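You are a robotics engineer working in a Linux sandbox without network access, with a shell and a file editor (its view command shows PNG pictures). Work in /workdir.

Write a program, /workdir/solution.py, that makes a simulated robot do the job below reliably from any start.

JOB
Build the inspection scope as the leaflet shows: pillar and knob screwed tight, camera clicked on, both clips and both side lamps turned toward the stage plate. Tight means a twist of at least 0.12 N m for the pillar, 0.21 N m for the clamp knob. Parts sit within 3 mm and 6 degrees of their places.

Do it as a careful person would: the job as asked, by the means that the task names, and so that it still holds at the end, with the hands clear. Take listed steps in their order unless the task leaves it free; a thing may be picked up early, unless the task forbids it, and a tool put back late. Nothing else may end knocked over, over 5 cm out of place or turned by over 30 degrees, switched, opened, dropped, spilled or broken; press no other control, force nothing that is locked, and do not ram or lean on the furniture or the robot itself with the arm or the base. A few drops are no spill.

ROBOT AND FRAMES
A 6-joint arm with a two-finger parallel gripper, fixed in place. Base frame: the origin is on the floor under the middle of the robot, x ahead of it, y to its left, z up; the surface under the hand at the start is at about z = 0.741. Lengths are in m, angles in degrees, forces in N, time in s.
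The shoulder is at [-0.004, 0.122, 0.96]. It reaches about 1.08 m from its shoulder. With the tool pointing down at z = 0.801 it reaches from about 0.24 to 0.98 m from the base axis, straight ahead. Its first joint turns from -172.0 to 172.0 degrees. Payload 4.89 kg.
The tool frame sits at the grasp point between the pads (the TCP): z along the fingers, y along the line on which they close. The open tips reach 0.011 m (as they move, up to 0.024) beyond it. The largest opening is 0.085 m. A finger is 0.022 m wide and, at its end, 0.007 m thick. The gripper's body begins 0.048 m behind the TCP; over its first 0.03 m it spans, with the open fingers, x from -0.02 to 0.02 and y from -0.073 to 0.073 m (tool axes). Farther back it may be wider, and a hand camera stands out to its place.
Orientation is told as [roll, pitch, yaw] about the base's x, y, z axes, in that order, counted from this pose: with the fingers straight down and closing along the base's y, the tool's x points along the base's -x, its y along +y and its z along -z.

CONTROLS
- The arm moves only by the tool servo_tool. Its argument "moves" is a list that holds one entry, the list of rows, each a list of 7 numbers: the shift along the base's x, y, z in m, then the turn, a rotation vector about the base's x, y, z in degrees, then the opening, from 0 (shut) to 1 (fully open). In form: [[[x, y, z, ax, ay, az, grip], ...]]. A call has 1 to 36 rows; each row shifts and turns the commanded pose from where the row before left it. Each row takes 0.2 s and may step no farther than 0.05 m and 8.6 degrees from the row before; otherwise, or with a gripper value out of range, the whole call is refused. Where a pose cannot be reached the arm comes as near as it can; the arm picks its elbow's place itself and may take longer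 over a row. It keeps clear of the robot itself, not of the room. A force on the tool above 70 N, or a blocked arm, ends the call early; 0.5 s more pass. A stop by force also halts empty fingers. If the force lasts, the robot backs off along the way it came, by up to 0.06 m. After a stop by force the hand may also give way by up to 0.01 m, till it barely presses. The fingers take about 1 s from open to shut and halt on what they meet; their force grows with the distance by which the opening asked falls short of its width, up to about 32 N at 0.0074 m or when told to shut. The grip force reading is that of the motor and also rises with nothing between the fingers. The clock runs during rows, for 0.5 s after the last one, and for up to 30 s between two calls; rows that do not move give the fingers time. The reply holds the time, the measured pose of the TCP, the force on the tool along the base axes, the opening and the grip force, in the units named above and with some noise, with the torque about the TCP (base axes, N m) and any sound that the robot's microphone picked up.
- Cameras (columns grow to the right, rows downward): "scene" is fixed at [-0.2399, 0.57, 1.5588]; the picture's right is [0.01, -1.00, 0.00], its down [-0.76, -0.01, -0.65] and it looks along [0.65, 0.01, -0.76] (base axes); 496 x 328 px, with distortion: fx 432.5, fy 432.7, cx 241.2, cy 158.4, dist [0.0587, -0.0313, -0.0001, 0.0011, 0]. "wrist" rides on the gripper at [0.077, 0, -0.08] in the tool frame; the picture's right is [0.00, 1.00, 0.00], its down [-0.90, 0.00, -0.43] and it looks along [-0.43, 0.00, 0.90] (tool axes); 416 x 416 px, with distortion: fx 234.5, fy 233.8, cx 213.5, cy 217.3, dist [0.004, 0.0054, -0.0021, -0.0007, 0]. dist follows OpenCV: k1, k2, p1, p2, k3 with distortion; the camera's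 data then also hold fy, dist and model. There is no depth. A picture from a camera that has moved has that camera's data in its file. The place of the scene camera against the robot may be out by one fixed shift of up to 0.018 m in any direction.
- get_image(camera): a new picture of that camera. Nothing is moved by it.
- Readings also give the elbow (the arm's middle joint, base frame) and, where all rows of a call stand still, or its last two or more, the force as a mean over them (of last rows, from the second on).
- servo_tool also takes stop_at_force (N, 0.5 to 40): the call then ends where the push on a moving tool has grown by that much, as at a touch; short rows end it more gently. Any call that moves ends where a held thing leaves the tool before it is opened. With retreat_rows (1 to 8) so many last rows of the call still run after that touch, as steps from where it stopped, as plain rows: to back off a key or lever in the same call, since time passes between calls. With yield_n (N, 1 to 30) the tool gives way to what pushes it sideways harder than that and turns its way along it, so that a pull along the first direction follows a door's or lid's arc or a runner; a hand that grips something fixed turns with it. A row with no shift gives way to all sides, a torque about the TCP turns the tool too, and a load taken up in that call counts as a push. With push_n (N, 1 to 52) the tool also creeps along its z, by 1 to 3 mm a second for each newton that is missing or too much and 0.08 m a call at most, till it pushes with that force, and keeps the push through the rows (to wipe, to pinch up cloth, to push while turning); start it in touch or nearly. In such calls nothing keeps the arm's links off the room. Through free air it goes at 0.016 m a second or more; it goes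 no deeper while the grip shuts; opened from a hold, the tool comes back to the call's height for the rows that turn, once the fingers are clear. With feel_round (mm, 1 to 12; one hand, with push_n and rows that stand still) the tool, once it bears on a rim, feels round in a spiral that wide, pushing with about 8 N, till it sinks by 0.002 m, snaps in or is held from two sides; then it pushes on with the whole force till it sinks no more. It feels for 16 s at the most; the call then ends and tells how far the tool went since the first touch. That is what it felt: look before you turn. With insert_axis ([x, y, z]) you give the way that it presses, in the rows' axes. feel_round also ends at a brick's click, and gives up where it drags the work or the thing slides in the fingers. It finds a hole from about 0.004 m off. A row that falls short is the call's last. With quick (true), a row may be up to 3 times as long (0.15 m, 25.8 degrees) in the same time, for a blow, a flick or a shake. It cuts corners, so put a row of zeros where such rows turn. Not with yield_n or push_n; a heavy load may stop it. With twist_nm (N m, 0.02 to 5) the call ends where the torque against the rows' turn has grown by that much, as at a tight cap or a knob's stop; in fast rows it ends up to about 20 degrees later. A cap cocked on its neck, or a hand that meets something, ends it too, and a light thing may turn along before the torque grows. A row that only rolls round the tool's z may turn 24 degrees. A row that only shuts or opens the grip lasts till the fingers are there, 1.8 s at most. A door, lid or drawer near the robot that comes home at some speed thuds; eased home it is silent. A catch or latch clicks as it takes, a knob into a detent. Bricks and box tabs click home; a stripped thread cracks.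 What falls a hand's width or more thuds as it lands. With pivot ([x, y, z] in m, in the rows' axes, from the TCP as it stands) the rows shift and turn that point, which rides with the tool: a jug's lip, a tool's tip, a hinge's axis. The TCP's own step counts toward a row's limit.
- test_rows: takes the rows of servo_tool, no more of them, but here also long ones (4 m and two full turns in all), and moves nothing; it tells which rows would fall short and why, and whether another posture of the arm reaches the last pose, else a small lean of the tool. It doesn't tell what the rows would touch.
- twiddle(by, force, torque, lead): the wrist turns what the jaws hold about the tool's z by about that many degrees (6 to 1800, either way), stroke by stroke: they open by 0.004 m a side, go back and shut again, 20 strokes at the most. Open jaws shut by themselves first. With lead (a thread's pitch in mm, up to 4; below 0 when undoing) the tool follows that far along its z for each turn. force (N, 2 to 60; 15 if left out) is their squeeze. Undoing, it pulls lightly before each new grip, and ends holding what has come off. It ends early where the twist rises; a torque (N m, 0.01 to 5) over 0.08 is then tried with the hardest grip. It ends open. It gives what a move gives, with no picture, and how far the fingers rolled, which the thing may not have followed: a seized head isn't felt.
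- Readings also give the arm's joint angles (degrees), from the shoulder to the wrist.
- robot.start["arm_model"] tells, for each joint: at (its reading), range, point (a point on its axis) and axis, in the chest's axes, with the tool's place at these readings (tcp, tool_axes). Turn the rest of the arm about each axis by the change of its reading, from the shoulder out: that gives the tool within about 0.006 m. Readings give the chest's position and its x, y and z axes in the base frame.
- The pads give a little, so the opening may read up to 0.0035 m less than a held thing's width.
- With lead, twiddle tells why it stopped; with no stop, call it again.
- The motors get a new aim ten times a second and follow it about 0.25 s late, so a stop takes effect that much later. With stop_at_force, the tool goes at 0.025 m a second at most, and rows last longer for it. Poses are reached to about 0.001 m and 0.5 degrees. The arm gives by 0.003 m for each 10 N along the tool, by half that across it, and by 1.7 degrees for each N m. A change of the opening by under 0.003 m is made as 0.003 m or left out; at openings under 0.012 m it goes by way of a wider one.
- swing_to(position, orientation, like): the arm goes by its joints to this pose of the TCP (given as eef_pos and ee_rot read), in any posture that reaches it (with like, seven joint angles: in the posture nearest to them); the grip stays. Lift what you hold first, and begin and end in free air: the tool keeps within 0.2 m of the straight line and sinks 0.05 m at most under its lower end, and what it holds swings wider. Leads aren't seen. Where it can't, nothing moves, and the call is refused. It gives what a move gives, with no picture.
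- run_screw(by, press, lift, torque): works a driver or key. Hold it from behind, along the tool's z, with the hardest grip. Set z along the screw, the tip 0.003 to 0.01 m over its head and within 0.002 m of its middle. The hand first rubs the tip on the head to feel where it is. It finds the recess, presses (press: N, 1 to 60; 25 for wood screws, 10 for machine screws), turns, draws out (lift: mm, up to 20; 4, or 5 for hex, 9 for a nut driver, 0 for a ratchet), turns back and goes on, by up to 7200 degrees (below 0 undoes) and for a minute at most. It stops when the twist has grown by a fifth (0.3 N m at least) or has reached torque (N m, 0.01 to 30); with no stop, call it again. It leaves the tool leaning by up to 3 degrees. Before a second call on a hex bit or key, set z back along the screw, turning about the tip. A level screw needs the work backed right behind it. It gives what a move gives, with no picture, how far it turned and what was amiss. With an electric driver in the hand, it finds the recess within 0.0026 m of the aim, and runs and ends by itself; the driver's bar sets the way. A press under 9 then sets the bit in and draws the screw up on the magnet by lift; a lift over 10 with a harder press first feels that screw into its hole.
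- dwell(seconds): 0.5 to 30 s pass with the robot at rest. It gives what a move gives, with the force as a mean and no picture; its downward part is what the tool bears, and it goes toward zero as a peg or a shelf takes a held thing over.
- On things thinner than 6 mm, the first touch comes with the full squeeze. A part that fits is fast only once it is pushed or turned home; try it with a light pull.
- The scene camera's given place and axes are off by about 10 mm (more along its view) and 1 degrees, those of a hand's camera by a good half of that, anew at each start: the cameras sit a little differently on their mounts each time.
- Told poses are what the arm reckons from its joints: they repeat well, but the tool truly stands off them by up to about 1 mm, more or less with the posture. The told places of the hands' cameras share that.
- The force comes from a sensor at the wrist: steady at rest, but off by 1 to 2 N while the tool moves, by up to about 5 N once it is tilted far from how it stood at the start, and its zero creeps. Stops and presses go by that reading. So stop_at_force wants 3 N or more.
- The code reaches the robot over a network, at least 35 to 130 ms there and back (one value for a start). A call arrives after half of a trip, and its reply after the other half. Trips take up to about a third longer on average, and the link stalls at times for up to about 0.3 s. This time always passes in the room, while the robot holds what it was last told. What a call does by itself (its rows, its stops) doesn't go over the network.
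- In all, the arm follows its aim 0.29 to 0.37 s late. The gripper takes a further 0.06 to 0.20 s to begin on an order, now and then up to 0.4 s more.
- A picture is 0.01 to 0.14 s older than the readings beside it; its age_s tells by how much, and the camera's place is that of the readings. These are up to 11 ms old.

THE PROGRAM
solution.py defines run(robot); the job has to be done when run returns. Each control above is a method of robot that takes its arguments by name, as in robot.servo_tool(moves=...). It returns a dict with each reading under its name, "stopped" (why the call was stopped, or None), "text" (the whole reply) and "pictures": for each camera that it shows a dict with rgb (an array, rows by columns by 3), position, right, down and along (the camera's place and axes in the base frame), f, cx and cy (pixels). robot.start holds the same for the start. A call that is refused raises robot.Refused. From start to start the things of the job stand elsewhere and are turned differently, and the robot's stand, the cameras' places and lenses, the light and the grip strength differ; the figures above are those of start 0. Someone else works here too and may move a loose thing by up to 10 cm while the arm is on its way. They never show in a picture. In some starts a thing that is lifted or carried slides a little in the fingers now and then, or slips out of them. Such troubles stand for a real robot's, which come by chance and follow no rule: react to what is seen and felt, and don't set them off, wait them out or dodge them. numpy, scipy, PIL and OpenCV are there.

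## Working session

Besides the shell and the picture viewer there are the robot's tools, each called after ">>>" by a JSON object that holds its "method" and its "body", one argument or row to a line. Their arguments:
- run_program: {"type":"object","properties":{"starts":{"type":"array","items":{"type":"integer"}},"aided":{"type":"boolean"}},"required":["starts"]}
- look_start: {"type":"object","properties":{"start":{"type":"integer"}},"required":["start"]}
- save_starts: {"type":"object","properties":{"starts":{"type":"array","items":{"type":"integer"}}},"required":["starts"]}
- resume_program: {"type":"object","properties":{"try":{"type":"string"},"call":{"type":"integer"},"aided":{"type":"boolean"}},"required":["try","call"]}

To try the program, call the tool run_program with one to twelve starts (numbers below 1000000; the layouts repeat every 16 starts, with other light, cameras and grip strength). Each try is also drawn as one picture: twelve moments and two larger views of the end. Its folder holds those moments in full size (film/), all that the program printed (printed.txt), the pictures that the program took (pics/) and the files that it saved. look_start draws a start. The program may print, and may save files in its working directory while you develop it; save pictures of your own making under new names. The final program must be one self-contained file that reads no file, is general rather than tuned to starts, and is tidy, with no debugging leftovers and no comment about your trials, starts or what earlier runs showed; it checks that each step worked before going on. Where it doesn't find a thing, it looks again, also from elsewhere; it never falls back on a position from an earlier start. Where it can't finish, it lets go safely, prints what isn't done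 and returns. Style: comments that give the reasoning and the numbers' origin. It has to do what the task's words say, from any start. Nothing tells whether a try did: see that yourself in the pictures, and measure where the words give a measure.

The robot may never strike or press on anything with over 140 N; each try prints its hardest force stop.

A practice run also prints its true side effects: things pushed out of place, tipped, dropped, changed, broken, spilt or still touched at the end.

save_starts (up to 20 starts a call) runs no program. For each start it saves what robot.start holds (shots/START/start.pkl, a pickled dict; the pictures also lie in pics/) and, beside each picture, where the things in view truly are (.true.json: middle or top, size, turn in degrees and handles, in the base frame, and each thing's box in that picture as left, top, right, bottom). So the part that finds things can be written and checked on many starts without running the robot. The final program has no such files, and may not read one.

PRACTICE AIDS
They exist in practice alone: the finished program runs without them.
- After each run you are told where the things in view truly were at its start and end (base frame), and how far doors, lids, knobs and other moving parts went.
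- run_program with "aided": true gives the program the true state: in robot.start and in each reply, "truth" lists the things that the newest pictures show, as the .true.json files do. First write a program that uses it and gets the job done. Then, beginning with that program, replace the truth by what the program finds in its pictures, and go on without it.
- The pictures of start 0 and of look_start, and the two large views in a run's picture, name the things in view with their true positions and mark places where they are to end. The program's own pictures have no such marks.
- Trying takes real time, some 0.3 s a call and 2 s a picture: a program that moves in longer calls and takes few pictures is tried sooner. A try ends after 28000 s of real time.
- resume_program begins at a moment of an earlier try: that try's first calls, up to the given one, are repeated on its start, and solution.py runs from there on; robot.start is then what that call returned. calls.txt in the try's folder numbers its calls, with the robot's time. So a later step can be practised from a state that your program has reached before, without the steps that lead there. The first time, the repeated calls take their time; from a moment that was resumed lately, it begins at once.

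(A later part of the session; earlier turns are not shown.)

```bash
cd /workdir && grep -v "sight\|aims base" runs/012_start7/log.txt | sed 's/stopped in row \([0-9]*\): the force on the tool changed by as much as/STOP\1/; s/  */ /g' | cut -c1-150
```

```text
190 ===== 4 clip t=501
191 travel/look [ 524.7 -115.4 958.5] F [ 0.4 0. -0.2] M [-5 13 -1] w39.6 joints allow a turn about the tool's z of: [180.0, -160.0]
193 travel/look [ 585.2 -114.8 805.2] F [ 0.2 -0.6 0.4] M [ 8 -2 -2] w39.6 joints allow a turn about the tool's z of: [160.0, -180.0]
195 travel/look [ 512.5 -177.5 805.7] F [ 0.1 -0.3 -0. ] M [ 1 4 -2] w39.6 joints allow a turn about the tool's z of: [170.0, -170.0]
196 examine clip True 0.73 [ 0.08 -0.17 -0.03 -0.6 0.11 0. ] tilt 14 [ 112. -298. 8.]
196 plan clip 0.9 lean 13/0 True [0. 0. 9.5]
197 grip/take [ 512.6 -177.4 805.7] F [ 0.3 0. -0.5] M [ 1 0 -1] w20.4 joints allow a turn about the tool's z of: [170.0, -170.0]
198 travel/take [ 520.2 -116. 792.8] F [0.1 0.1 0. ] M [-2 2 0] w20.4 joints allow a turn about the tool's z of: [90.0, -260.0]
200 take/fetch [ 519.4 -117.3 788.8] F [0.4 0.7 0.7] M [-11 8 0] w20.4 joints allow a turn about the tool's z of: [90.0, -260.0]
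201 take/fetch [ 518.3 -119.9 778.2] F [ 0.2 -0. 0.4] M [ 3 4 -1] w20.4 joints allow a turn about the tool's z of: [90.0, -260.0]
202 take/fetch [ 517.7 -121.1 772.5] F [ 0.2 -0. 0.8] M [ 5 6 -2] w20.4 joints allow a turn about the tool's z of: [90.0, -260.0]
203 grip/take [ 517.7 -121.1 772.5] F [0.1 0. 0.7] M [ 4 1 -1] w10.8 joints allow a turn about the tool's z of: [90.0, -260.0]
204 lift/fetch [ 516.5 -121.4 785. ] F [ 0.3 0.2 -0.4] M [-4 7 -2] w10.8 joints allow a turn about the tool's z of: [90.0, -260.0]
206 travel/carry [727.5 -33.7 807.2] F [-0.3 -0. -0.2] M [-1 -5 -1] w10.8 joints allow a turn about the tool's z of: [100.0, -240.0]
208 line_up/insert [727.5 -33.7 804.1] F [ 0.3 -0.3 -0.6] M [2 5 0] w10.8 joints allow a turn about the tool's z of: [100.0, -240.0]
209 line_up/insert [727.5 -33.8 796.3] F [-0. -0.3 0.4] M [5 1 1] w10.8 joints allow a turn about the tool's z of: [100.0, -240.0]
211 line_up/insert [727.5 -33.7 796.4] F [ 0. -0.4 0.1] M [4 2 3] w10.8 joints allow a turn about the tool's z of: [100.0, -240.0]
213 insert/do [727.5 -33.7 796.3] F [ 0. -0.3 0. ] M [4 4 3] w10.8 joints allow a turn about the tool's z of: [100.0, -240.0]
214 pass_rim/insert [727.5 -33.7 794.3] F [ 0.1 -0.6 0.8] M [7 5 0] w10.8 joints allow a turn about the tool's z of: [100.0, -240.0]
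215 pass_rim/insert [728.1 -33.8 790.2] F [ 0.6 -0.5 0.3] M [ 3 -2 -1] w10.8 joints allow a turn about the tool's z of: [100.0, -240.0]
216 insert/do [728.2 -33.8 788.2] F [-1.5 0.2 7.2] M [-1 11 -2] w10.8 joints allow a turn about the tool's z of: [100.0, -240.0]
217 insert/do [728.2 -33.8 788.2] F [-2.1 0.3 9.4] M [ 1 13 -2] w10.8 joints allow a turn about the tool's z of: [100.0, -240.0]
217 push [0.02 0.12 0.22]
218 insert/do [728.2 -33.8 788.2] F [-3.2 0.5 13.4] M [ 0 15 -1] w10.8 joints allow a turn about the tool's z of: [100.0, -240.0]
218 push [0.02 0.12 0.22]
219 insert/do [728.2 -33.8 788.2] F [-3.9 0.7 16. ] M [ 2 18 -1] w10.8 joints allow a turn about the tool's z of: [100.0, -240.0]
219 push [0.02 0.12 0.22]
220 insert/do [728.2 -33.8 788.2] F [-4.5 0.8 18.1] M [ 2 16 -2] w10.8 joints allow a turn about the tool's z of: [100.0, -240.0]
220 push [0.02 0.12 0.22]
221 insert/do [728.2 -33.8 788.2] F [-5.1 1. 20.3] M [ 3 20 -2] w10.8 joints allow a turn about the tool's z of: [100.0, -240.0]
221 push [-0.04 0.12 0.22]
222 insert/do [728.2 -33.8 788.2] F [-5.7 1. 22.6] M [ 4 22 0] w10.8 joints allow a turn about the tool's z of: [100.0, -240.0]
222 push [-0.04 0.12 0.22]
223 insert/do [728.1 -33.9 788.2] F [1.2 0.7 7.6] M [ 4 7 -1] w10.8 joints allow a turn about the tool's z of: [100.0, -240.0]
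223 home [-0.07 0.11 0.22 -0.27 -0.06 0. ]
224 grip/draw_back [728.2 -33.9 788.3] F [ 0.2 -0.2 0.7] M [0 3 0] w20.4 joints allow a turn about the tool's z of: [100.0, -240.0]
225 draw_back/let_go [728.1 -33.7 808.7] F [-0.3 -0.2 0.2] M [-1 -4 -2] w20.4 joints allow a turn about the tool's z of: [100.0, -240.0]
227 travel/look [743.8 -52.8 842.9] F [-0.4 -0.9 -0.3] M [ 8 -7 -2] w20.4 joints allow a turn about the tool's z of: [170.0, -170.0]
228 confirm clip 0.54 [ 0.2 0.07 0.16 -0.51 -0.64 -0.76]
228 ===== 5 clip t=565
229 travel/look [577.7 -54.9 958.5] F [-0.1 -0.3 -0. ] M [ 1 1 -2] w20.4 joints allow a turn about the tool's z of: [180.0, -170.0]
231 travel/look [632.8 -27.5 805.3] F [ 0. -0.6 0.4] M [7 0 1] w20.4 joints allow a turn about the tool's z of: [170.0, -170.0]
233 travel/look [ 585.4 -108.9 812.6] F [-0.4 -0.4 -0.3] M [ 0 -9 0] w20.4 joints allow a turn about the tool's z of: [180.0, -160.0]
234 examine clip True 0.75 [-0.09 -0.3 0.07 -1.66 0.35 0.25] tilt 14 [ 51. -245. 8.]
234 plan clip 0.9 lean 14/0 True [0. 0. 9.5]
235 grip/take [ 585.5 -108.8 812.6] F [-0.5 -0.2 -0.7] M [ 1 -5 1] w20.4 joints allow a turn about the tool's z of: [180.0, -160.0]
236 travel/take [576. -54.7 793.3] F [ 0.2 -0.6 -0.3] M [9 7 0] w20.4 joints allow a turn about the tool's z of: [160.0, -190.0]
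238 take/fetch [577.5 -55.6 788.7] F [-0.1 -0.5 -0.2] M [ 5 -3 2] w20.4 joints allow a turn about the tool's z of: [160.0, -190.0]
239 take/fetch [580. -57.2 778.4] F [ 0.3 -0.5 0.2] M [5 5 1] w20.4 joints allow a turn about the tool's z of: [160.0, -190.0]
240 take/fetch [581.1 -57.7 773. ] F [-0.6 -0.4 0. ] M [ 4 -7 1] w20.4 joints allow a turn about the tool's z of: [160.0, -190.0]
241 grip/take [581.1 -57.7 773.2] F [-0.7 -0.5 0.2] M [ 4 -10 2] w10.8 joints allow a turn about the tool's z of: [160.0, -190.0]
242 lift/fetch [581. -57.5 785.7] F [ 0.1 -0.6 -0.3] M [11 6 2] w10.8 joints allow a turn about the tool's z of: [160.0, -190.0]
244 travel/carry [727.4 60.8 808. ] F [ 0.2 -0. -0. ] M [-7 1 -2] w10.8 joints allow a turn about the tool's z of: [270.0, -70.0]
246 line_up/insert [727.6 60.8 804.8] F [-0.5 -0.3 -0. ] M [ 8 -6 0] w10.8 joints allow a turn about the tool's z of: [270.0, -70.0]
247 line_up/insert [727.5 60.9 797.4] F [ 0. -0.6 -0.1] M [10 2 -1] w10.8 joints allow a turn about the tool's z of: [270.0, -70.0]
249 line_up/insert [727.5 60.9 797.4] F [ 0.1 -0.6 0.2] M [10 4 -1] w10.8 joints allow a turn about the tool's z of: [270.0, -80.0]
251 insert/do [727.5 60.9 797.4] F [ 0.1 -0.6 0.2] M [ 8 1 -1] w10.8 joints allow a turn about the tool's z of: [270.0, -80.0]
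252 pass_rim/insert [727.4 60.9 794.8] F [ 0.5 -0.6 -0.4] M [ 7 7 -1] w10.8 joints allow a turn about the tool's z of: [270.0, -80.0]
253 pass_rim/insert [727.4 60.8 791. ] F [-0. -0.1 -1. ] M [ 2 3 -2] w10.8 joints allow a turn about the tool's z of: [270.0, -80.0]
254 insert/do [727.4 61.1 788.3] F [-0.5 -0.3 4.6] M [10 5 0] w10.8 joints allow a turn about the tool's z of: [270.0, -80.0]
255 insert/do [727.4 61.1 788.3] F [-1.7 -0.2 8.7] M [ 7 12 -1] w10.8 joints allow a turn about the tool's z of: [270.0, -80.0]
255 push [-0.14 -0.11 -0.84]
256 insert/do [727.4 61.1 788.3] F [-2.3 -0.2 11.1] M [10 11 -1] w10.8 joints allow a turn about the tool's z of: [270.0, -80.0]
256 push [-0.14 -0.11 -0.84]
257 insert/do [727.5 61.1 788.3] F [-2.9 -0. 13.3] M [ 8 15 -1] w10.8 joints allow a turn about the tool's z of: [270.0, -80.0]
257 push [-0.14 -0.01 -0.84]
258 insert/do [727.5 61.1 788.3] F [-3.5 0. 15.6] M [ 8 16 0] w10.8 joints allow a turn about the tool's z of: [270.0, -80.0]
258 push [-0.14 -0.01 -0.84]
259 insert/do [727.4 61. 788.3] F [-1.4 0.8 17.2] M [11 18 -2] w10.8 joints allow a turn about the tool's z of: [270.0, -80.0]
259 push [-0.1 0.01 -0.84]
260 insert/do [727.5 61. 788.3] F [-3. 0.8 21.2] M [10 18 -1] w10.8 joints allow a turn about the tool's z of: [270.0, -80.0]
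260 push [-0.1 0.11 -0.84]
261 insert/do [727.4 61. 788.4] F [1.4 0.5 7.2] M [10 3 -2] w10.8 joints allow a turn about the tool's z of: [270.0, -80.0]
261 home [-0.1 0.01 -0.74 0.28 0.04 -0. ]
262 grip/draw_back [727.4 61. 788.4] F [ 0.2 -0.5 0. ] M [ 9 -1 0] w20.4 joints allow a turn about the tool's z of: [270.0, -80.0]
263 draw_back/let_go [727.2 61.1 806.9] F [ 0.3 -0.3 -0.3] M [ 1 6 -3] w20.4 joints allow a turn about the tool's z of: [270.0, -80.0]
265 travel/look [787.6 106.7 829.7] F [ 0.2 -0.5 -0.2] M [4 0 0] w20.4 joints allow a turn about the tool's z of: [170.0, -180.0]
266 confirm clip 0.66 [ 0.39 -0.09 -0.16 0.6 -0.56 -0.73]
266 ===== 6 ring lamp t=631
267 travel/look [756. 186.2 959.2] F [-0.4 -0.1 -0.6] M [-1 -4 -2] w20.4 joints allow a turn about the tool's z of: [170.0, -170.0]
269 travel/look [786.3 245.7 858.6] F [ 0. -1.1 0. ] M [21 -2 -2] w20.4 joints allow a turn about the tool's z of: [170.0, -180.0]
271 travel/look [764.8 103.2 848. ] F [-0.2 -1.1 -0.2] M [13 0 1] w20.4 joints allow a turn about the tool's z of: [180.0, -170.0]
272 examine ring lamp True 0.71 [-0.04 -0.15 0.45 0. -0.01 0.01] tilt 0 [-188. -66. 9.]
272 plan ring lamp 1.7 lean 4/5 True [ 0. -30. 3.]
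273 grip/take [764.7 103.2 847.9] F [-0.2 -1.1 -0.5] M [12 -2 1] w31.6 joints allow a turn about the tool's z of: [180.0, -170.0]
274 travel/take [756.2 186.9 797.5] F [ 0.1 -0.9 0.3] M [16 3 1] w31.6 joints allow a turn about the tool's z of: [170.0, -170.0]
276 take/fetch [757.1 186.4 793.4] F [ 0.4 -0.8 0. ] M [9 1 0] w31.6 joints allow a turn about the tool's z of: [170.0, -170.0]
277 take/fetch [759.5 186.5 771.3] F [-0.3 -0.7 0.1] M [12 -3 3] w31.6 joints allow a turn about the tool's z of: [170.0, -170.0]
278 take/fetch [759.3 186.3 766.6] F [ 0.6 -1. 0.6] M [10 9 2] w31.6 joints allow a turn about the tool's z of: [170.0, -170.0]
279 grip/take [759.3 186.4 767. ] F [ 0.2 -0.5 1.3] M [ 2 34 -2] w22.0 joints allow a turn about the tool's z of: [170.0, -170.0]
280 lift/fetch [759.3 186.5 778.9] F [-0.1 -0.6 -1.7] M [ 6 -6 0] w22.0 joints allow a turn about the tool's z of: [170.0, -170.0]
282 travel/carry [775.3 14.9 942.5] F [-0.5 -0.1 -0.7] M [ -5 -10 -1] w22.0 joints allow a turn about the tool's z of: [180.0, -160.0]
284 line_up/insert [775.3 14.6 939.7] F [-0.2 0.1 -1.3] M [-2 -3 0] w22.0 joints allow a turn about the tool's z of: [180.0, -160.0]
285 line_up/insert [775.8 14.2 914.4] F [-0.3 -0.6 -0.7] M [ 9 -7 2] w22.0 joints allow a turn about the tool's z of: [180.0, -160.0]
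287 line_up/insert [775.8 14.2 914.4] F [-0.3 -0.6 -0.7] M [ 7 -8 2] w22.0 joints allow a turn about the tool's z of: [180.0, -160.0]
289 insert/do [775.8 14.2 914.4] F [-0.3 -0.6 -0.7] M [ 7 -8 2] w22.0 joints allow a turn about the tool's z of: [180.0, -160.0]
290 pass_rim/insert [776. 14.2 911.8] F [-0.1 -0.3 -0.6] M [ 2 -2 -1] w22.0 joints allow a turn about the tool's z of: [180.0, -160.0]
291 pass_rim/insert [776. 14.1 907.7] F [ 0.3 0.2 -1.2] M [-3 4 0] w22.0 joints allow a turn about the tool's z of: [180.0, -160.0]
292 pass_rim/insert [774.8 14.5 907.3] F [ 2.3 -1.5 -1. ] M [-2 5 -5] w22.0 joints allow a turn about the tool's z of: [180.0, -160.0]
293 pass_rim/insert [775.1 14.7 903.7] F [ 0.5 -0.3 -0.8] M [ 1 4 -1] w22.0 joints allow a turn about the tool's z of: [180.0, -160.0]
294 insert/do [775.2 14.4 882.8] F [ 0.5 -0.4 -0.9] M [4 7 0] w22.0 joints allow a turn about the tool's z of: [180.0, -160.0]
295 insert/do [775.3 14.2 863.4] F [ 0.2 -0.3 -1.2] M [ 3 3 -1] w22.0 joints allow a turn about the tool's z of: [180.0, -160.0]
296 insert/do [775. 14.3 843.8] F [ 0.4 -0.2 -0.7] M [2 0 0] w22.0 joints allow a turn about the tool's z of: [180.0, -160.0]
297 insert/do [775.2 14.3 841. ] F [-1.9 -0. 5.6] M [ 5 -12 0] w22.0 joints allow a turn about the tool's z of: [180.0, -160.0]
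297 home [ 0.22 0.29 0.4 0.38 -0.18 -0.27]
298 grip/draw_back [775.2 14.3 841. ] F [-0.2 -0.2 -0. ] M [ 1 1 -1] w31.2 joints allow a turn about the tool's z of: [180.0, -160.0]
299 draw_back/let_go [772.2 14.5 870.8] F [ 0.4 -0.6 -0.7] M [ 4 7 -1] w31.2 joints allow a turn about the tool's z of: [180.0, -160.0]
301 travel/look [866.2 -0.3 958.3] F [-0.2 -0.4 0.2] M [ 1 -8 -2] w31.2 joints allow a turn about the tool's z of: [170.0, -170.0]
302 confirm ring lamp 0.59 [-0.01 0.58 1.08 3.19 0.34 -0.34]
302 ===== 7 short sleeve t=692
303 travel/look [ 627.3 -202.2 968.8] F [ 0.2 -0.5 -0.2] M [ 8 8 -3] w31.2 joints allow a turn about the tool's z of: [170.0, -170.0]
305 travel/look [ 686.5 -189.5 815.7] F [ 0. -0.5 0.1] M [ 7 1 -1] w31.2 joints allow a turn about the tool's z of: [170.0, -170.0]
307 travel/look [ 634.7 -256.6 823.3] F [-0.2 -0.7 0. ] M [ 6 -3 1] w31.2 joints allow a turn about the tool's z of: [190.0, -150.0]
308 examine short sleeve True 0.76 [ 0.15 -0.03 0.02 -0.01 -0.01 1.38] tilt 0 [ 199. -196. 20.]
308 plan short sleeve 1.7 lean 0/0 True [ 0. 0. 17.6]
309 grip/take [ 634.8 -256.5 823.3] F [-0.2 -0.8 -0.1] M [ 7 -4 1] w40.0 joints allow a turn about the tool's z of: [190.0, -150.0]
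310 travel/take [ 624.4 -200.9 805.2] F [ 0.1 -0.4 0.3] M [ 7 0 -1] w40.0 joints allow a turn about the tool's z of: [80.0, -260.0]
312 take/fetch [ 624.3 -201.1 800.4] F [-0. -0.9 0.1] M [9 2 1] w40.0 joints allow a turn about the tool's z of: [80.0, -260.0]
313 take/fetch [ 623.6 -201.2 789. ] F [-0.2 -0.9 0.2] M [11 -1 1] w40.0 joints allow a turn about the tool's z of: [80.0, -260.0]
314 take/fetch [ 624.1 -201.3 784. ] F [-0.1 0. 0. ] M [-7 -2 0] w40.0 joints allow a turn about the tool's z of: [80.0, -260.0]
315 grip/take [ 624. -201.3 784.7] F [ 0.2 -0.7 2.1] M [ 5 -4 0] w30.0 joints allow a turn about the tool's z of: [80.0, -260.0]
316 lift/fetch [ 623.7 -201.1 809.5] F [ 0.5 -0.3 -0.7] M [ 1 8 -1] w30.0 joints allow a turn about the tool's z of: [80.0, -260.0]
318 travel/carry [808.5 14.5 954.6] F [ 0.1 -0.7 0.2] M [12 -4 -3] w30.0 joints allow a turn about the tool's z of: [30.0, -310.0]
320 line_up/insert [808.4 14.6 950.4] F [ 0.1 -0.9 0.4] M [12 1 0] w30.0 joints allow a turn about the tool's z of: [30.0, -310.0]
321 line_up/insert [808.6 14.6 922. ] F [ 0.2 -0.9 0.2] M [11 4 0] w30.0 joints allow a turn about the tool's z of: [30.0, -310.0]
323 line_up/insert [808.6 14.6 922. ] F [ 0. -0.9 0.2] M [10 5 -1] w30.0 joints allow a turn about the tool's z of: [30.0, -310.0]
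325 insert/do [808.6 14.6 922. ] F [ 0.1 -0.9 0.3] M [12 3 0] w30.0 joints allow a turn about the tool's z of: [30.0, -310.0]
326 pass_rim/insert [808.4 14.6 919.6] F [ 0. -0.3 0.2] M [ 3 0 -1] w30.0 joints allow a turn about the tool's z of: [30.0, -310.0]
327 pass_rim/insert [808.4 14.5 915.3] F [-0. -1.3 -0.1] M [16 -2 1] w30.0 joints allow a turn about the tool's z of: [30.0, -310.0]
328 insert/do [808.2 14.6 895. ] F [ 0.3 -0.4 0.2] M [3 1 1] w30.0 joints allow a turn about the tool's z of: [30.0, -310.0]
329 insert/do [808.1 14.6 876.1] F [ 1.1 -0.8 0. ] M [10 20 -1] w30.0 joints allow a turn about the tool's z of: [30.0, -310.0]
330 insert/do [808.5 14.6 871.8] F [-1.4 -0.6 6.1] M [ 8 -9 0] w30.0 joints allow a turn about the tool's z of: [30.0, -310.0]
330 home [-0.31 0.37 -0.16 0.07 0.09 0. ]
331 grip/draw_back [808.4 14.6 871.9] F [-0.3 -0.8 0.2] M [9 0 0] w39.6 joints allow a turn about the tool's z of: [30.0, -310.0]
332 draw_back/let_go [808.4 14.6 892.5] F [-0.1 -0.4 0.2] M [ 4 -3 -1] w39.6 joints allow a turn about the tool's z of: [30.0, -310.0]
334 travel/look [852.2 -57.5 911.1] F [ 0.5 -0.6 0.5] M [4 2 1] w39.6 joints allow a turn about the tool's z of: [180.0, -170.0]
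< truncated lines 137-317 >
... 0.4] M [-9 -1 9] w14.8 joints allow a turn about the tool's z of: [210.0, -130.0]
538 line_up/insert [783.4 98.1 826.1] F [-0. 1.8 0.5] M [-12 2 10] w14.8 joints allow a turn about the tool's z of: [210.0, -130.0]
539 line_up/insert [783.6 98.1 814.3] F [-0.2 1.9 0.7] M [-8 -7 17] w14.8 joints allow a turn about the tool's z of: [210.0, -130.0]
541 line_up/insert [783.4 98. 815.3] F [-0.3 1.8 -0.6] M [-21 -2 18] w14.8 joints allow a turn about the tool's z of: [210.0, -130.0]
543 insert/do [783.4 98. 815.3] F [-0.3 1.8 -0.7] M [-19 0 15] w14.8 joints allow a turn about the tool's z of: [210.0, -130.0]
544 pass_rim/insert [783.4 98.2 812.5] F [ 0.8 2.3 -0.3] M [-21 7 8] w14.8 joints allow a turn about the tool's z of: [210.0, -130.0]
545 pass_rim/insert [783.2 98.3 808.5] F [-0.7 3.8 0.1] M [-3 1 13] w14.8 joints allow a turn about the tool's z of: [210.0, -130.0]
546 insert/do [783.3 98.4 802.5] F [-0.9 4.2 1. ] M [-4 3 10] w14.8 joints allow a turn about the tool's z of: [210.0, -130.0]
547 insert/do [783.5 98.5 799.3] F [-1.5 3.1 9.1] M [-10 6 7] w14.8 stopped in row 11: the force on the tool changed by as much joints allow a turn ab
548 insert/do [783.5 98.6 799.3] F [0.1 1.4 2.9] M [-10 6 9] w14.8 joints allow a turn about the tool's z of: [210.0, -130.0]
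548 push [0.56 0.41 0.7 ]
549 insert/do [783.5 98.6 799.3] F [-0.1 1.3 5.4] M [-14 10 8] w14.8 joints allow a turn about the tool's z of: [210.0, -130.0]
549 push [0.56 0.34 0.73]
550 insert/do [783.6 98.7 799.2] F [-0.8 1.2 9.6] M [-18 19 5] w14.8 joints allow a turn about the tool's z of: [210.0, -130.0]
550 push [0.59 0.4 0.66]
551 insert/do [783.7 98.8 799.2] F [-1.4 1.1 12.1] M [-21 21 6] w14.8 joints allow a turn about the tool's z of: [210.0, -130.0]
551 push [0.7 0.46 0.7 ]
552 insert/do [783.9 98.8 799.1] F [-1.8 1. 14.2] M [-26 25 4] w14.8 joints allow a turn about the tool's z of: [210.0, -130.0]
552 push [0.87 0.57 0.6 ]
553 insert/do [784. 98.8 799.1] F [-2.7 0.9 16.4] M [-27 28 6] w14.8 joints allow a turn about the tool's z of: [210.0, -130.0]
553 push [0.88 0.55 0.63]
554 insert/do [784. 98.8 799.2] F [0.1 1.4 2.1] M [-8 4 6] w14.8 joints allow a turn about the tool's z of: [210.0, -130.0]
554 home [ 0.88 0.55 0.73 -0.19 -0.02 0. ]
555 grip/draw_back [784. 98.8 799.2] F [0.5 1.4 0.5] M [-7 5 6] w24.4 joints allow a turn about the tool's z of: [210.0, -130.0]
556 draw_back/let_go [799.1 124.8 826.1] F [-0.4 1.6 -0.3] M [-16 -3 14] w24.4 joints allow a turn about the tool's z of: [210.0, -130.0]
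558 travel/look [770.9 123.4 878.7] F [ 0.6 1. -0.4] M [-13 2 -7] w24.4 joints allow a turn about the tool's z of: [170.0, -170.0]
559 confirm lamp 0.57 [-0.81 -0.37 0.6 -1.91 2.88 92.39]
559 ===== 13 lens t=1378
560 travel/look [ 616.9 176.6 1000.2] F [ 0.4 -0.3 -0. ] M [ 7 13 -3] w24.4 joints allow a turn about the tool's z of: [170.0, -170.0]
562 travel/look [650.3 230.5 873.5] F [1. 0. 0.2] M [ 5 12 1] w24.4 joints allow a turn about the tool's z of: [170.0, -170.0]
564 travel/look [657.1 100.6 852.2] F [ 0.3 -0.6 -0.1] M [ 4 1 -1] w24.4 joints allow a turn about the tool's z of: [180.0, -160.0]
565 examine lens True 0.70 [-0.16 0.05 -0.01 0.02 -0. -0.43] tilt 0 [-178. -205. 47.]
565 plan lens 0.0 lean 0/0 True [ 0. 0. 52.88]
566 grip/take [657. 100.6 852.3] F [-0. -0.4 0.1] M [ 2 3 -1] w56.4 joints allow a turn about the tool's z of: [180.0, -160.0]
567 travel/take [613.8 176.4 865.6] F [1. 0.1 0.1] M [-3 13 0] w56.4 joints allow a turn about the tool's z of: [180.0, -160.0]
569 take/fetch [613.6 176.4 861.8] F [1.1 0.7 0.2] M [-10 17 -1] w56.4 joints allow a turn about the tool's z of: [180.0, -160.0]
570 take/fetch [613.7 176.4 821.2] F [ 0.4 -0.3 -0. ] M [4 6 2] w56.4 joints allow a turn about the tool's z of: [180.0, -160.0]
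571 take/fetch [613.7 176.5 816.1] F [0.7 0.2 0.3] M [-4 10 0] w56.4 joints allow a turn about the tool's z of: [180.0, -160.0]
572 grip/take [613.8 176.4 816.2] F [ 0.9 -0.1 0.6] M [ 1 14 -1] w45.6 joints allow a turn about the tool's z of: [180.0, -160.0]
573 lift/fetch [613.1 176.9 830.2] F [ 0.6 0.2 -2.7] M [-4 12 -1] w45.6 joints allow a turn about the tool's z of: [180.0, -160.0]
575 travel/carry [727.7 15. 974.1] F [ 1. 0.4 -1.8] M [-9 15 1] w45.6 joints allow a turn about the tool's z of: [320.0, -30.0]
577 line_up/insert [728.8 15.2 973. ] F [ 1. 0.4 -1.6] M [-5 13 -1] w45.6 joints allow a turn about the tool's z of: [320.0, -30.0]
578 line_up/insert [728.9 15.3 961.7] F [ 0.7 -0.1 -1.7] M [ 1 10 -1] w45.6 joints allow a turn about the tool's z of: [320.0, -30.0]
580 line_up/insert [729. 15.3 961.7] F [ 0.6 -0.2 -1.6] M [ 3 9 -2] w45.6 joints allow a turn about the tool's z of: [320.0, -30.0]
582 insert/do [728.9 15.2 961.7] F [ 0.6 -0.2 -1.6] M [ 2 8 -1] w45.6 joints allow a turn about the tool's z of: [320.0, -30.0]
583 pass_rim/insert [728.9 15.2 959.9] F [ 0.1 0.2 -1. ] M [-5 2 0] w45.6 joints allow a turn about the tool's z of: [320.0, -30.0]
584 pass_rim/insert [728.8 15.3 959.5] F [-1. 1. 6.2] M [-12 8 -1] w45.6 joints allow a turn about the tool's z of: [320.0, -30.0]
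585 pass_rim/insert [728.9 15.2 959.9] F [ 0.6 0.4 -1.7] M [-7 4 -1] w45.6 joints allow a turn about the tool's z of: [320.0, -30.0]
586 pass_rim/insert [729.9 15.5 959.8] F [ 0.8 0.4 -2. ] M [-5 10 -3] w45.6 joints allow a turn about the tool's z of: [320.0, -30.0]
587 pass_rim/insert [729.8 15.5 959.5] F [-0.9 0.8 5.7] M [-11 8 -3] w45.6 joints allow a turn about the tool's z of: [320.0, -30.0]
588 pass_rim/insert [729.9 15.4 959.8] F [ 0.8 0.1 -1.6] M [-5 9 0] w45.6 joints allow a turn about the tool's z of: [320.0, -30.0]
589 pass_rim/insert [729.2 15.7 959. ] F [ 0.9 -0.1 -2.3] M [ 2 13 1] w45.6 joints allow a turn about the tool's z of: [320.0, -30.0]
590 pass_rim/insert [728.8 16.3 957.5] F [-0.6 1.6 2.9] M [ 7 25 1] w45.6 joints allow a turn about the tool's z of: [320.0, -30.0]
591 pass_rim/insert [729.1 15.6 959.2] F [ 0.6 0.4 -2.1] M [-6 10 -1] w45.6 joints allow a turn about the tool's z of: [320.0, -30.0]
592 pass_rim/insert [729.1 15.9 959.4] F [ 0.5 0.4 -2.4] M [-6 8 0] w45.6 joints allow a turn about the tool's z of: [320.0, -30.0]
593 pass_rim/insert [728.3 16.6 957.1] F [-0.5 1.1 1.6] M [ 6 14 1] w45.6 joints allow a turn about the tool's z of: [320.0, -30.0]
594 pass_rim/insert [728.5 16.5 959.1] F [ 1.3 0.3 -2.7] M [-5 20 -2] w45.6 joints allow a turn about the tool's z of: [320.0, -30.0]
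595 pass_rim/insert [728.6 16.4 959.2] F [ 1.2 0.5 -2.7] M [-7 19 -1] w45.6 joints allow a turn about the tool's z of: [320.0, -30.0]
596 pass_rim/insert [728.2 16.5 955.4] F [ 0.4 0.7 -1.7] M [ 2 16 0] w45.6 joints allow a turn about the tool's z of: [320.0, -30.0]
597 insert/do [728.5 16.8 935.2] F [ 0.4 -0.2 -2. ] M [ 8 14 0] w45.6 joints allow a turn about the tool's z of: [320.0, -30.0]
598 insert/do [728.4 16.5 915.3] F [ 0.7 -0.6 -1.9] M [ 7 8 -2] w45.6 joints allow a turn about the tool's z of: [320.0, -30.0]
599 insert/do [728.7 16.6 911.9] F [-0.6 0.2 5.6] M [-2 16 -3] w45.6 stopped in row 11: the force on the tool changed by as much joints allow a turn a
599 home [ 0. 0.99 0.58 -0.14 -0.13 -0. ]
600 grip/draw_back [728.7 16.6 911.9] F [1. 0.2 0.1] M [-5 14 -2] w55.6 joints allow a turn about the tool's z of: [320.0, -30.0]
601 draw_back/let_go [728.3 16.5 962.2] F [ 1.2 -0.6 -0.2] M [10 19 -2] w55.6 joints allow a turn about the tool's z of: [320.0, -30.0]
603 travel/look [758.1 11. 990. ] F [-0.1 -0.5 -0.2] M [ 5 -3 2] w55.6 joints allow a turn about the tool's z of: [170.0, -170.0]
604 confirm lens 0.6 [ -2.7 0.48 0.26 0.23 0.12 117.61]
604 ===== 14 adapter t=1465
605 travel/look [ 889.5 -308. 961.4] F [ 0.4 -0.3 -0.8] M [ 2 1 -2] w55.6 joints allow a turn about the tool's z of: [180.0, -160.0]
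607 travel/look [ 983.3 -264.6 834.7] F [ 0.6 -1. -0. ] M [14 1 7] w55.6 joints allow a turn about the tool's z of: [200.0, -150.0]
609 travel/look [ 966.4 -365.3 840.1] F [ 0.6 -0.2 -0.7] M [-1 1 3] w55.6 joints allow a turn about the tool's z of: [200.0, -140.0]
610 examine adapter True 0.58 [ 0.01 -0.25 -0.22 0.02 0.08 6.91] tilt 0 [304. 138. 20.]
610 plan adapter 1.7 lean 15/14 True [ 0.52 1.93 22. ]
611 grip/take [ 966.4 -365.2 840. ] F [ 0.7 -0.3 -0.8] M [ 0 -1 5] w41.6 joints allow a turn about the tool's z of: [200.0, -140.0]
612 travel/take [ 948.3 -300.3 814.5] F [ 1.1 0.4 -0.5] M [-10 12 -5] w41.6 joints allow a turn about the tool's z of: [170.0, -180.0]
614 take/fetch [ 948.6 -301.3 810.6] F [ 1. 0.5 -0.1] M [-8 14 -2] w41.6 joints allow a turn about the tool's z of: [170.0, -180.0]
615 take/fetch [ 953.9 -303.7 791.3] F [0.2 0.2 0. ] M [-4 -4 -1] w41.6 joints allow a turn about the tool's z of: [170.0, -180.0]
616 take/fetch [ 954.2 -303.9 786.6] F [ 0.4 0.3 -0.6] M [-9 3 -2] w41.6 joints allow a turn about the tool's z of: [170.0, -180.0]
617 grip/take [ 954.2 -303.9 786.8] F [ 0.5 0.3 -0.3] M [-3 1 1] w32.1 joints allow a turn about the tool's z of: [170.0, -180.0]
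618 lift/fetch [ 954.1 -304. 801.8] F [ 0.5 0.8 -1.2] M [-17 7 -6] w32.1 joints allow a turn about the tool's z of: [170.0, -180.0]
620 travel/carry [ 855.6 -151.5 1011.5] F [ 1.4 -0.2 -1.3] M [ 4 18 3] w32.1 joints allow a turn about the tool's z of: [230.0, -110.0]
621 travel/carry [731.7 9.9 991.5] F [ 0.8 -0.4 -0.5] M [-1 10 2] w32.1 joints allow a turn about the tool's z of: [320.0, -20.0]
623 line_up/insert [732.4 12.4 991.4] F [ 0.9 -0.3 -0.3] M [ 3 14 3] w32.1 joints allow a turn about the tool's z of: [320.0, -20.0]
624 line_up/insert [731.9 12.3 980.5] F [ 0.4 -0.2 -0.2] M [3 5 3] w32.1 joints allow a turn about the tool's z of: [320.0, -20.0]
626 line_up/insert [731.9 12.3 980.5] F [ 0.4 -0.2 -0. ] M [-1 3 3] w32.1 joints allow a turn about the tool's z of: [320.0, -20.0]
628 insert/do [731.9 12.3 980.4] F [ 0.3 -0.2 -0.1] M [0 3 2] w32.1 joints allow a turn about the tool's z of: [320.0, -20.0]
629 pass_rim/insert [732.8 12. 977.9] F [ 0.1 0.5 -0.8] M [-10 3 3] w32.1 joints allow a turn about the tool's z of: [320.0, -20.0]
630 pass_rim/insert [732.4 12.2 974.8] F [0.4 1.4 1.9] M [-2 19 5] w32.1 joints allow a turn about the tool's z of: [320.0, -20.0]
631 insert/do [732.7 12.6 964.7] F [-0.1 -0.3 0.2] M [ 0 20 4] w32.1 joints allow a turn about the tool's z of: [320.0, -20.0]
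632 insert/do [732.3 12.4 958.7] F [ 0.7 -0. 0.4] M [ 0 14 4] w32.1 joints allow a turn about the tool's z of: [320.0, -20.0]
632 home [-0.07 -0.04 -2.33 0.03 -0.45 -0. ]
633 grip/draw_back [732.5 11.8 957.7] F [ 0.5 -0.6 0.5] M [3 3 1] w41.6 joints allow a turn about the tool's z of: [320.0, -20.0]
634 draw_back/let_go [738.3 6.9 985.5] F [ 1.1 -0.6 -0.5] M [ 7 18 -2] w41.6 joints allow a turn about the tool's z of: [320.0, -20.0]
636 travel/look [ 764.4 10.5 1011.8] F [ 0.4 -0.4 0. ] M [ 5 10 1] w41.6 joints allow a turn about the tool's z of: [170.0, -170.0]
637 confirm adapter 0.71 [ -1.72 1.39 -2.06 -0.29 -1.42 150.14]
637 ===== 15 camera t=1531
638 travel/look [ 755.8 -117.7 979.9] F [ 0.6 -0.1 -0.5] M [-4 7 0] w41.6 joints allow a turn about the tool's z of: [170.0, -170.0]
640 travel/look [810.9 -88.6 843.4] F [ 1.2 0.3 -0.1] M [-8 15 0] w41.6 joints allow a turn about the tool's z of: [170.0, -170.0]
642 travel/look [ 795.5 -189.8 818.4] F [ 1.1 -0.2 0.4] M [ 1 17 4] w41.6 joints allow a turn about the tool's z of: [180.0, -160.0]
643 examine camera True 0.65 [-0.17 -0.1 0.05 0. 0.02 -0.34] tilt 0 [114. -67. 28.]
643 plan camera 0.0 lean 0/0 True [ 0. 0. 24.8]
644 grip/take [ 795.7 -190.4 818.6] F [ 1.2 -0.2 -0. ] M [ 2 19 1] w55.6 joints allow a turn about the tool's z of: [180.0, -160.0]
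645 travel/take [ 753.2 -116. 822.2] F [ 0.9 -0.3 0.6] M [-1 10 0] w55.6 joints allow a turn about the tool's z of: [290.0, -50.0]
647 take/fetch [ 752.9 -115. 818.2] F [ 1.4 -0.1 0.3] M [ 3 20 1] w55.6 joints allow a turn about the tool's z of: [290.0, -50.0]
648 take/fetch [ 753.2 -115.1 798.2] F [ 0.5 0.4 -0.6] M [-3 9 -1] w55.6 joints allow a turn about the tool's z of: [290.0, -50.0]
649 take/fetch [ 753.4 -115.3 793.4] F [ 0.3 -0.2 -0.1] M [4 5 0] w55.6 joints allow a turn about the tool's z of: [290.0, -50.0]
650 grip/take [ 753.4 -115.4 793.6] F [ 0.5 -0. 0. ] M [2 7 2] w46.1 joints allow a turn about the tool's z of: [290.0, -50.0]
651 lift/fetch [ 753.3 -115.2 809.4] F [ 0.6 -0. -1.8] M [-1 7 0] w46.1 joints allow a turn about the tool's z of: [290.0, -50.0]
653 travel/carry [ 728.3 12.8 1016.1] F [ 1. -0.1 -1.9] M [-2 13 1] w46.1 joints allow a turn about the tool's z of: [270.0, -70.0]
655 line_up/insert [ 729.5 15.8 1016.1] F [ 1.1 -0.6 -1.5] M [ 8 17 2] w46.1 joints allow a turn about the tool's z of: [270.0, -70.0]
656 line_up/insert [ 729.8 15.5 1006.3] F [ 0.8 -0.1 -1.2] M [ 5 10 0] w46.1 joints allow a turn about the tool's z of: [270.0, -70.0]
658 line_up/insert [ 729.7 15.6 1007. ] F [ 0.8 -0.2 -1.1] M [ 2 13 -1] w46.1 joints allow a turn about the tool's z of: [270.0, -70.0]
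660 insert/do [ 729.7 15.6 1007. ] F [ 0.8 -0.2 -1. ] M [ 4 12 0] w46.1 joints allow a turn about the tool's z of: [270.0, -70.0]
661 pass_rim/insert [ 729.6 15.7 1004.4] F [ 0.9 -0.3 -0.6] M [ 4 13 -1] w46.1 joints allow a turn about the tool's z of: [270.0, -70.0]
662 pass_rim/insert [ 730. 15.7 1000.6] F [ 0.6 0.2 -1.4] M [-3 10 1] w46.1 joints allow a turn about the tool's z of: [270.0, -70.0]
663 insert/do [729.2 15.7 997.1] F [-0.2 0.1 2.4] M [ 2 17 1] w46.1 joints allow a turn about the tool's z of: [270.0, -70.0]
664 insert/do [729. 15.7 997. ] F [-0.1 0.1 4.8] M [-2 14 2] w46.1 joints allow a turn about the tool's z of: [270.0, -70.0]
664 push [-0.57 -0.25 -2.09]
665 insert/do [729. 15.2 996.9] F [-0.6 1.4 6.9] M [ 2 19 2] w46.1 joints allow a turn about the tool's z of: [270.0, -70.0]
665 push [-0.15 -0.26 -2.19]
666 insert/do [729.3 15.4 996.8] F [-2.4 0.1 9.4] M [-1 25 2] w46.1 joints allow a turn about the tool's z of: [270.0, -70.0]
666 push [-0.18 -0.04 -2.29]
667 insert/do [729. 15.4 996.6] F [-1.6 0.2 10.8] M [ 0 20 3] w46.1 joints allow a turn about the tool's z of: [270.0, -70.0]
667 push [-0.18 -0.17 -2.49]
668 insert/do [728.9 15.5 996.4] F [-1.3 0.2 12.8] M [-2 20 1] w46.1 joints allow a turn about the tool's z of: [270.0, -70.0]
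668 push [-0.28 -0.19 -2.69]
669 insert/do [728.8 15.5 996.2] F [-2.5 0. 16.3] M [ 1 24 2] w46.1 joints allow a turn about the tool's z of: [270.0, -70.0]
669 push [-0.37 -0.37 -2.89]
670 insert/do [728.9 15.5 996.9] F [ 1. -0.2 3. ] M [2 9 1] w46.1 joints allow a turn about the tool's z of: [270.0, -70.0]
670 home [-0.37 -0.27 -2.19 0.21 -0. 0.16]
671 grip/draw_back [728.9 15.5 995.9] F [ 1.1 -0.5 0.6] M [ 7 16 2] w56.0 joints allow a turn about the tool's z of: [270.0, -70.0]
672 draw_back/let_go [ 729.1 15.8 1025. ] F [ 0.8 -0.2 -0.7] M [ 1 13 -2] w56.4 joints allow a turn about the tool's z of: [270.0, -70.0]
674 travel/look [ 760.4 5.2 1065.4] F [ 0.1 -0.6 0. ] M [10 -2 -1] w56.4 joints allow a turn about the tool's z of: [160.0, -180.0]
675 confirm camera 0.74 [-0.43 1.73 -0.99 0.84 -1.28 0.09]
```

View /workdir/runs/012_start7/film.png

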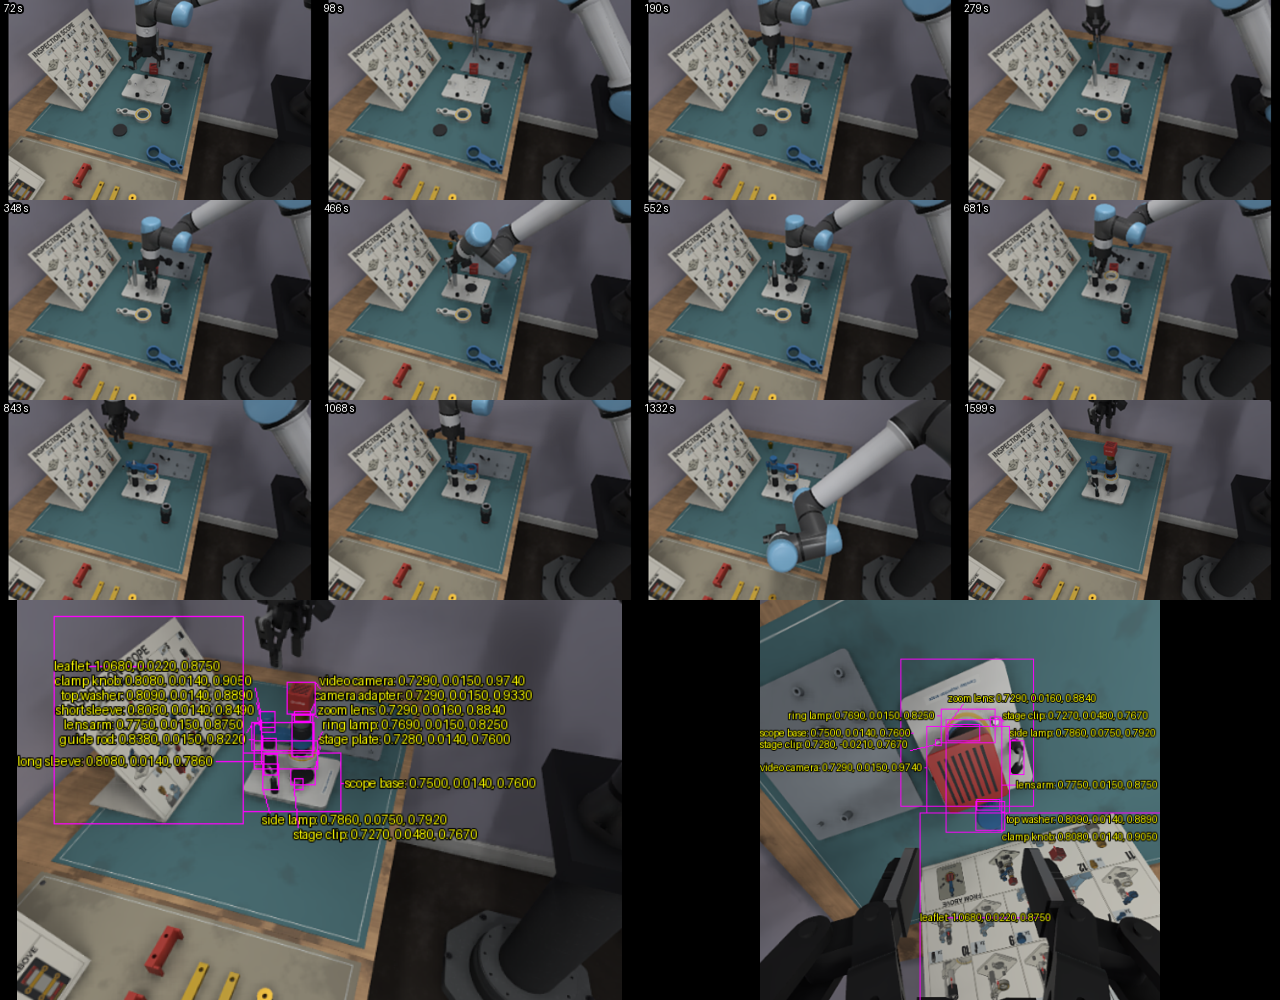

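```bash
cd /workdir && sed -i "s/PLAIN={/PLAIN={\"joints allow a turn about the tool's z of\",/" dev/wrap.py && cat > dev/lg.sh <<'E'
#!/bin/bash
# lg.sh TRY FROM TO [pattern]
awk -v a=$2 -v b=$3 '$1+0>=a && $1+0<=b' /workdir/runs/$1*/log.txt | grep -E "${4:-.}" | sed 's/stopped in row \([0-9]*\): the force on the tool changed by as much a*s*/STOP\1/; s/joints allow.*\]//; s/  */ /g; s/\[ /[/g' | cut -c1-${5:-140}
E
chmod +x dev/lg.sh; dev/lg.sh 012 335 535 "=====|plan|home|confirm|twiddle|height|stopped|rolled|pass_rim"; dev/lg.sh 012 575 675 "aims|sight"
```

```text
335 confirm short sleeve 0.74 [0.24 0.68 1.62 1.74 0.61 -30.82]
335 ===== 8 lens arm t=769
341 plan lens arm 0.0 lean 0/0 True [0. -35. 3.2]
360 pass_rim/insert [773.8 13.2 908.9] F [0.2 -0.4 -0.6] M [5 2 0] w22.0 
361 pass_rim/insert [773.7 13.6 904.6] F [-1.9 0.4 3.6] M [1 -2 2] w22.0 
362 pass_rim/insert [773.5 13.8 908.7] F [0.1 -0.3 -1.5] M [4 1 -1] w22.0 
363 pass_rim/insert [773.5 13.7 908.9] F [0. -0.3 -1.8] M [3 0 0] w22.0 
364 pass_rim/insert [773.5 13.8 905.3] F [-0.5 -0.1 -0.9] M [14 1 0] w22.0 
365 pass_rim/insert [773.5 13.8 904.9] F [-0.2 -0.4 -1.1] M [9 1 0] w22.0 
366 pass_rim/insert [773.7 14. 900.5] F [0.2 -0.5 -1.5] M [6 9 0] w22.0 
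368 home [-0.02 0.46 0.37 0.51 0.11 -0.12]
373 confirm lens arm 0.69 [-0.01 0.51 1.16 2.96 0.34 0.07]
373 ===== 9 washer t=843
379 plan washer 2.5 lean 0/0 True [0. 0. 3.5]
397 pass_rim/insert [808. 13.6 925. ] F [-0.1 0. -0.3] M [5 1 -1] w30.0 
398 pass_rim/insert [808.3 13.7 921.8] F [0.1 0.2 -0.3] M [-2 2 0] w30.0 
400 home [0.21 0.86 0.49 0.2 0.19 -0.3 ]
405 confirm washer 0.42 [0.67 0.51 0.98 2.76 0.93 -45.32]
405 ===== 10 knob t=907
411 plan knob 0.4 lean 1/9 False [2. 0.03 8.5 ]
425 set_down/fetch [669.5 288.8 770.9] F [0.3 -0.5 0.6] M [9 2 0] w31.6 STOP4 
433 plan knob 0.1 lean 0/0 True [0. 0. 9.5]
451 screw/do [808.3 14.4 932.5] F [0.1 0.2 0.8] M [-3 7 0] w31.6 STOP11 
451 height 0.00711330301212576
452 screw/do [808. 14.8 930.4] F [0.1 0. -0.1] M [-1 3 -2] w46.1 fingers rolled: 1050.0 strokes: 7
452 twiddle 0.005020333149882927
453 screw/do [808.7 14.8 928.1] F [0.5 -0.5 -0.2] M [4 4 0] w47.2 fingers rolled: 900.0 strokes: 6
453 twiddle 0.002717086122665191
454 screw/do [808.2 14.9 927.8] F [0.2 0. 0.2] M [-3 3 -1] w46.3 the twist at the wrist rose to the torque asked for fingers rolled: 242.0 s
454 twiddle 0.0024257576522175306
459 confirm knob 0.6 [0.13 0.17 0.87 0.53 -0.67 175.5 ]
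459 ===== 11 lamp t=1185
465 plan lamp 7.0 lean 44/44 True [-0.1 2. 26. ]
483 pass_rim/insert [758.9 -64.8 813.4] F [-0.3 -1. -0.9] M [8 -12 6] w14.8 
484 pass_rim/insert [758.8 -64.9 809.6] F [-0.8 -1.9 -0.8] M [5 -4 7] w14.8 
486 insert/do [758.5 -65.1 800.4] F [0. -1.3 -0.3] M [13 -12 11] w14.8 STOP10 
493 home [-0.98 -0.68 0.86 -1.04 0.32 0.26]
498 confirm lamp 0.5 [-0.81 0.14 0.78 0.41 1.11 -0.39]
498 ===== 12 lamp t=1261
504 plan lamp 0.3 lean 0/1 False [0.09 -2. 25. ]
518 set_down/fetch [684.6 282.3 773.4] F [0.6 -0.4 0.8] M [6 7 -1] w14.4 STOP9 
526 plan lamp 6.5 lean 44/44 True [-0.01 2. 25. ]
576 sight lens 0.73 [-0.08 -0.03 0.1 -0.07 -0.04 0.24]
576 aims base [-0.26 0.2 -0.52] aim [0.23 1.83 -0. ] part [-1.28 1.94 62.91 -0.12 -0.12] lag [-1.49 -0.41 1.29 0.07 0.31 -0.11]
579 sight lens 0.73 [-0.07 -0. 0.03 -0.02 0.11 0.26]
579 aims base [0.28 0.19 0.21] aim [0.01 1.72 -0. ] part [-0.03 1.5 50.34 -0.21 -0.15] lag [-1.77 -0.2 1.47 0.09 0.14 0. ]
581 sight lens 0.73 [-0.03 0. 0.01 0. 0.02 0.19]
581 aims base [-0. -0.01 -0.04] aim [-0.22 1.74 -0. ] part [-0.06 1.2 50.38 -0.24 -0.16] lag [-1.71 -0.31 1.65 0.09 0.24 0. ]
619 sight adapter 0.46 [0.56 0.03 -0.07 0.08 0.07 0.14]
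622 sight adapter 0.53 [0.19 -0.04 -0.09 -0.05 0.41 0.39]
622 aims base [-0.36 -0.3 0.28] aim [-2.4 0.46 0. ] part [-2.75 -1.56 30.83 -0.46 -0.14] lag [0.48 0.46 -0.01 0.28 -0.04 0.19]
625 sight adapter 0.53 [0.14 -0.01 -0.13 -0.1 0.09 0.49]
625 aims base [0.22 0.14 0.29] aim [-2.4 0.48 0. ] part [-0.25 0.17 19.46 -0.08 -0.35] lag [0.37 0.6 0.03 0.25 -0.1 -0.07]
627 sight adapter 0.54 [0.07 -0. -0.06 -0.07 -0.03 0.3 ]
627 aims base [-0. 0.01 -0.06] aim [-2.41 0.49 0. ] part [-0.19 0.25 19.46 -0.06 -0.42] lag [0.07 0.57 0.55 0.34 -0.02 -0.1 ]
652 sight camera 0.74 [0.32 0.11 -0.03 0.03 0.59 -0.01]
654 sight camera 0.71 [-0.12 -0. 0.04 -0. -0.25 0.19]
654 aims base [0.09 0.24 -0.12] aim [-2.15 0.87 -0. ] part [1.98 -0.87 17.42 -0.06 0.6 ] lag [0.13 -0.22 -0.08 -0.05 -0.31 0. ]
657 sight camera 0.71 [0.08 0.03 -0.22 -0.02 0.12 0.04]
657 aims base [-0.39 0.07 0.06] aim [-2.08 0.79 -0. ] part [-0.03 0.7 7.33 0.07 0.08] lag [-0.21 -0.71 0.39 0.03 -0.2 -0.16]
659 sight camera 0.71 [0.05 0. -0.05 -0.03 -0.02 -0.01]
659 aims base [0.34 0.1 0.06] aim [-2.05 0.83 -0. ] part [-0.59 0.42 7.91 0.11 0.1 ] lag [-0.06 -0.55 -0.03 0.06 -0.08 -0.21]
```

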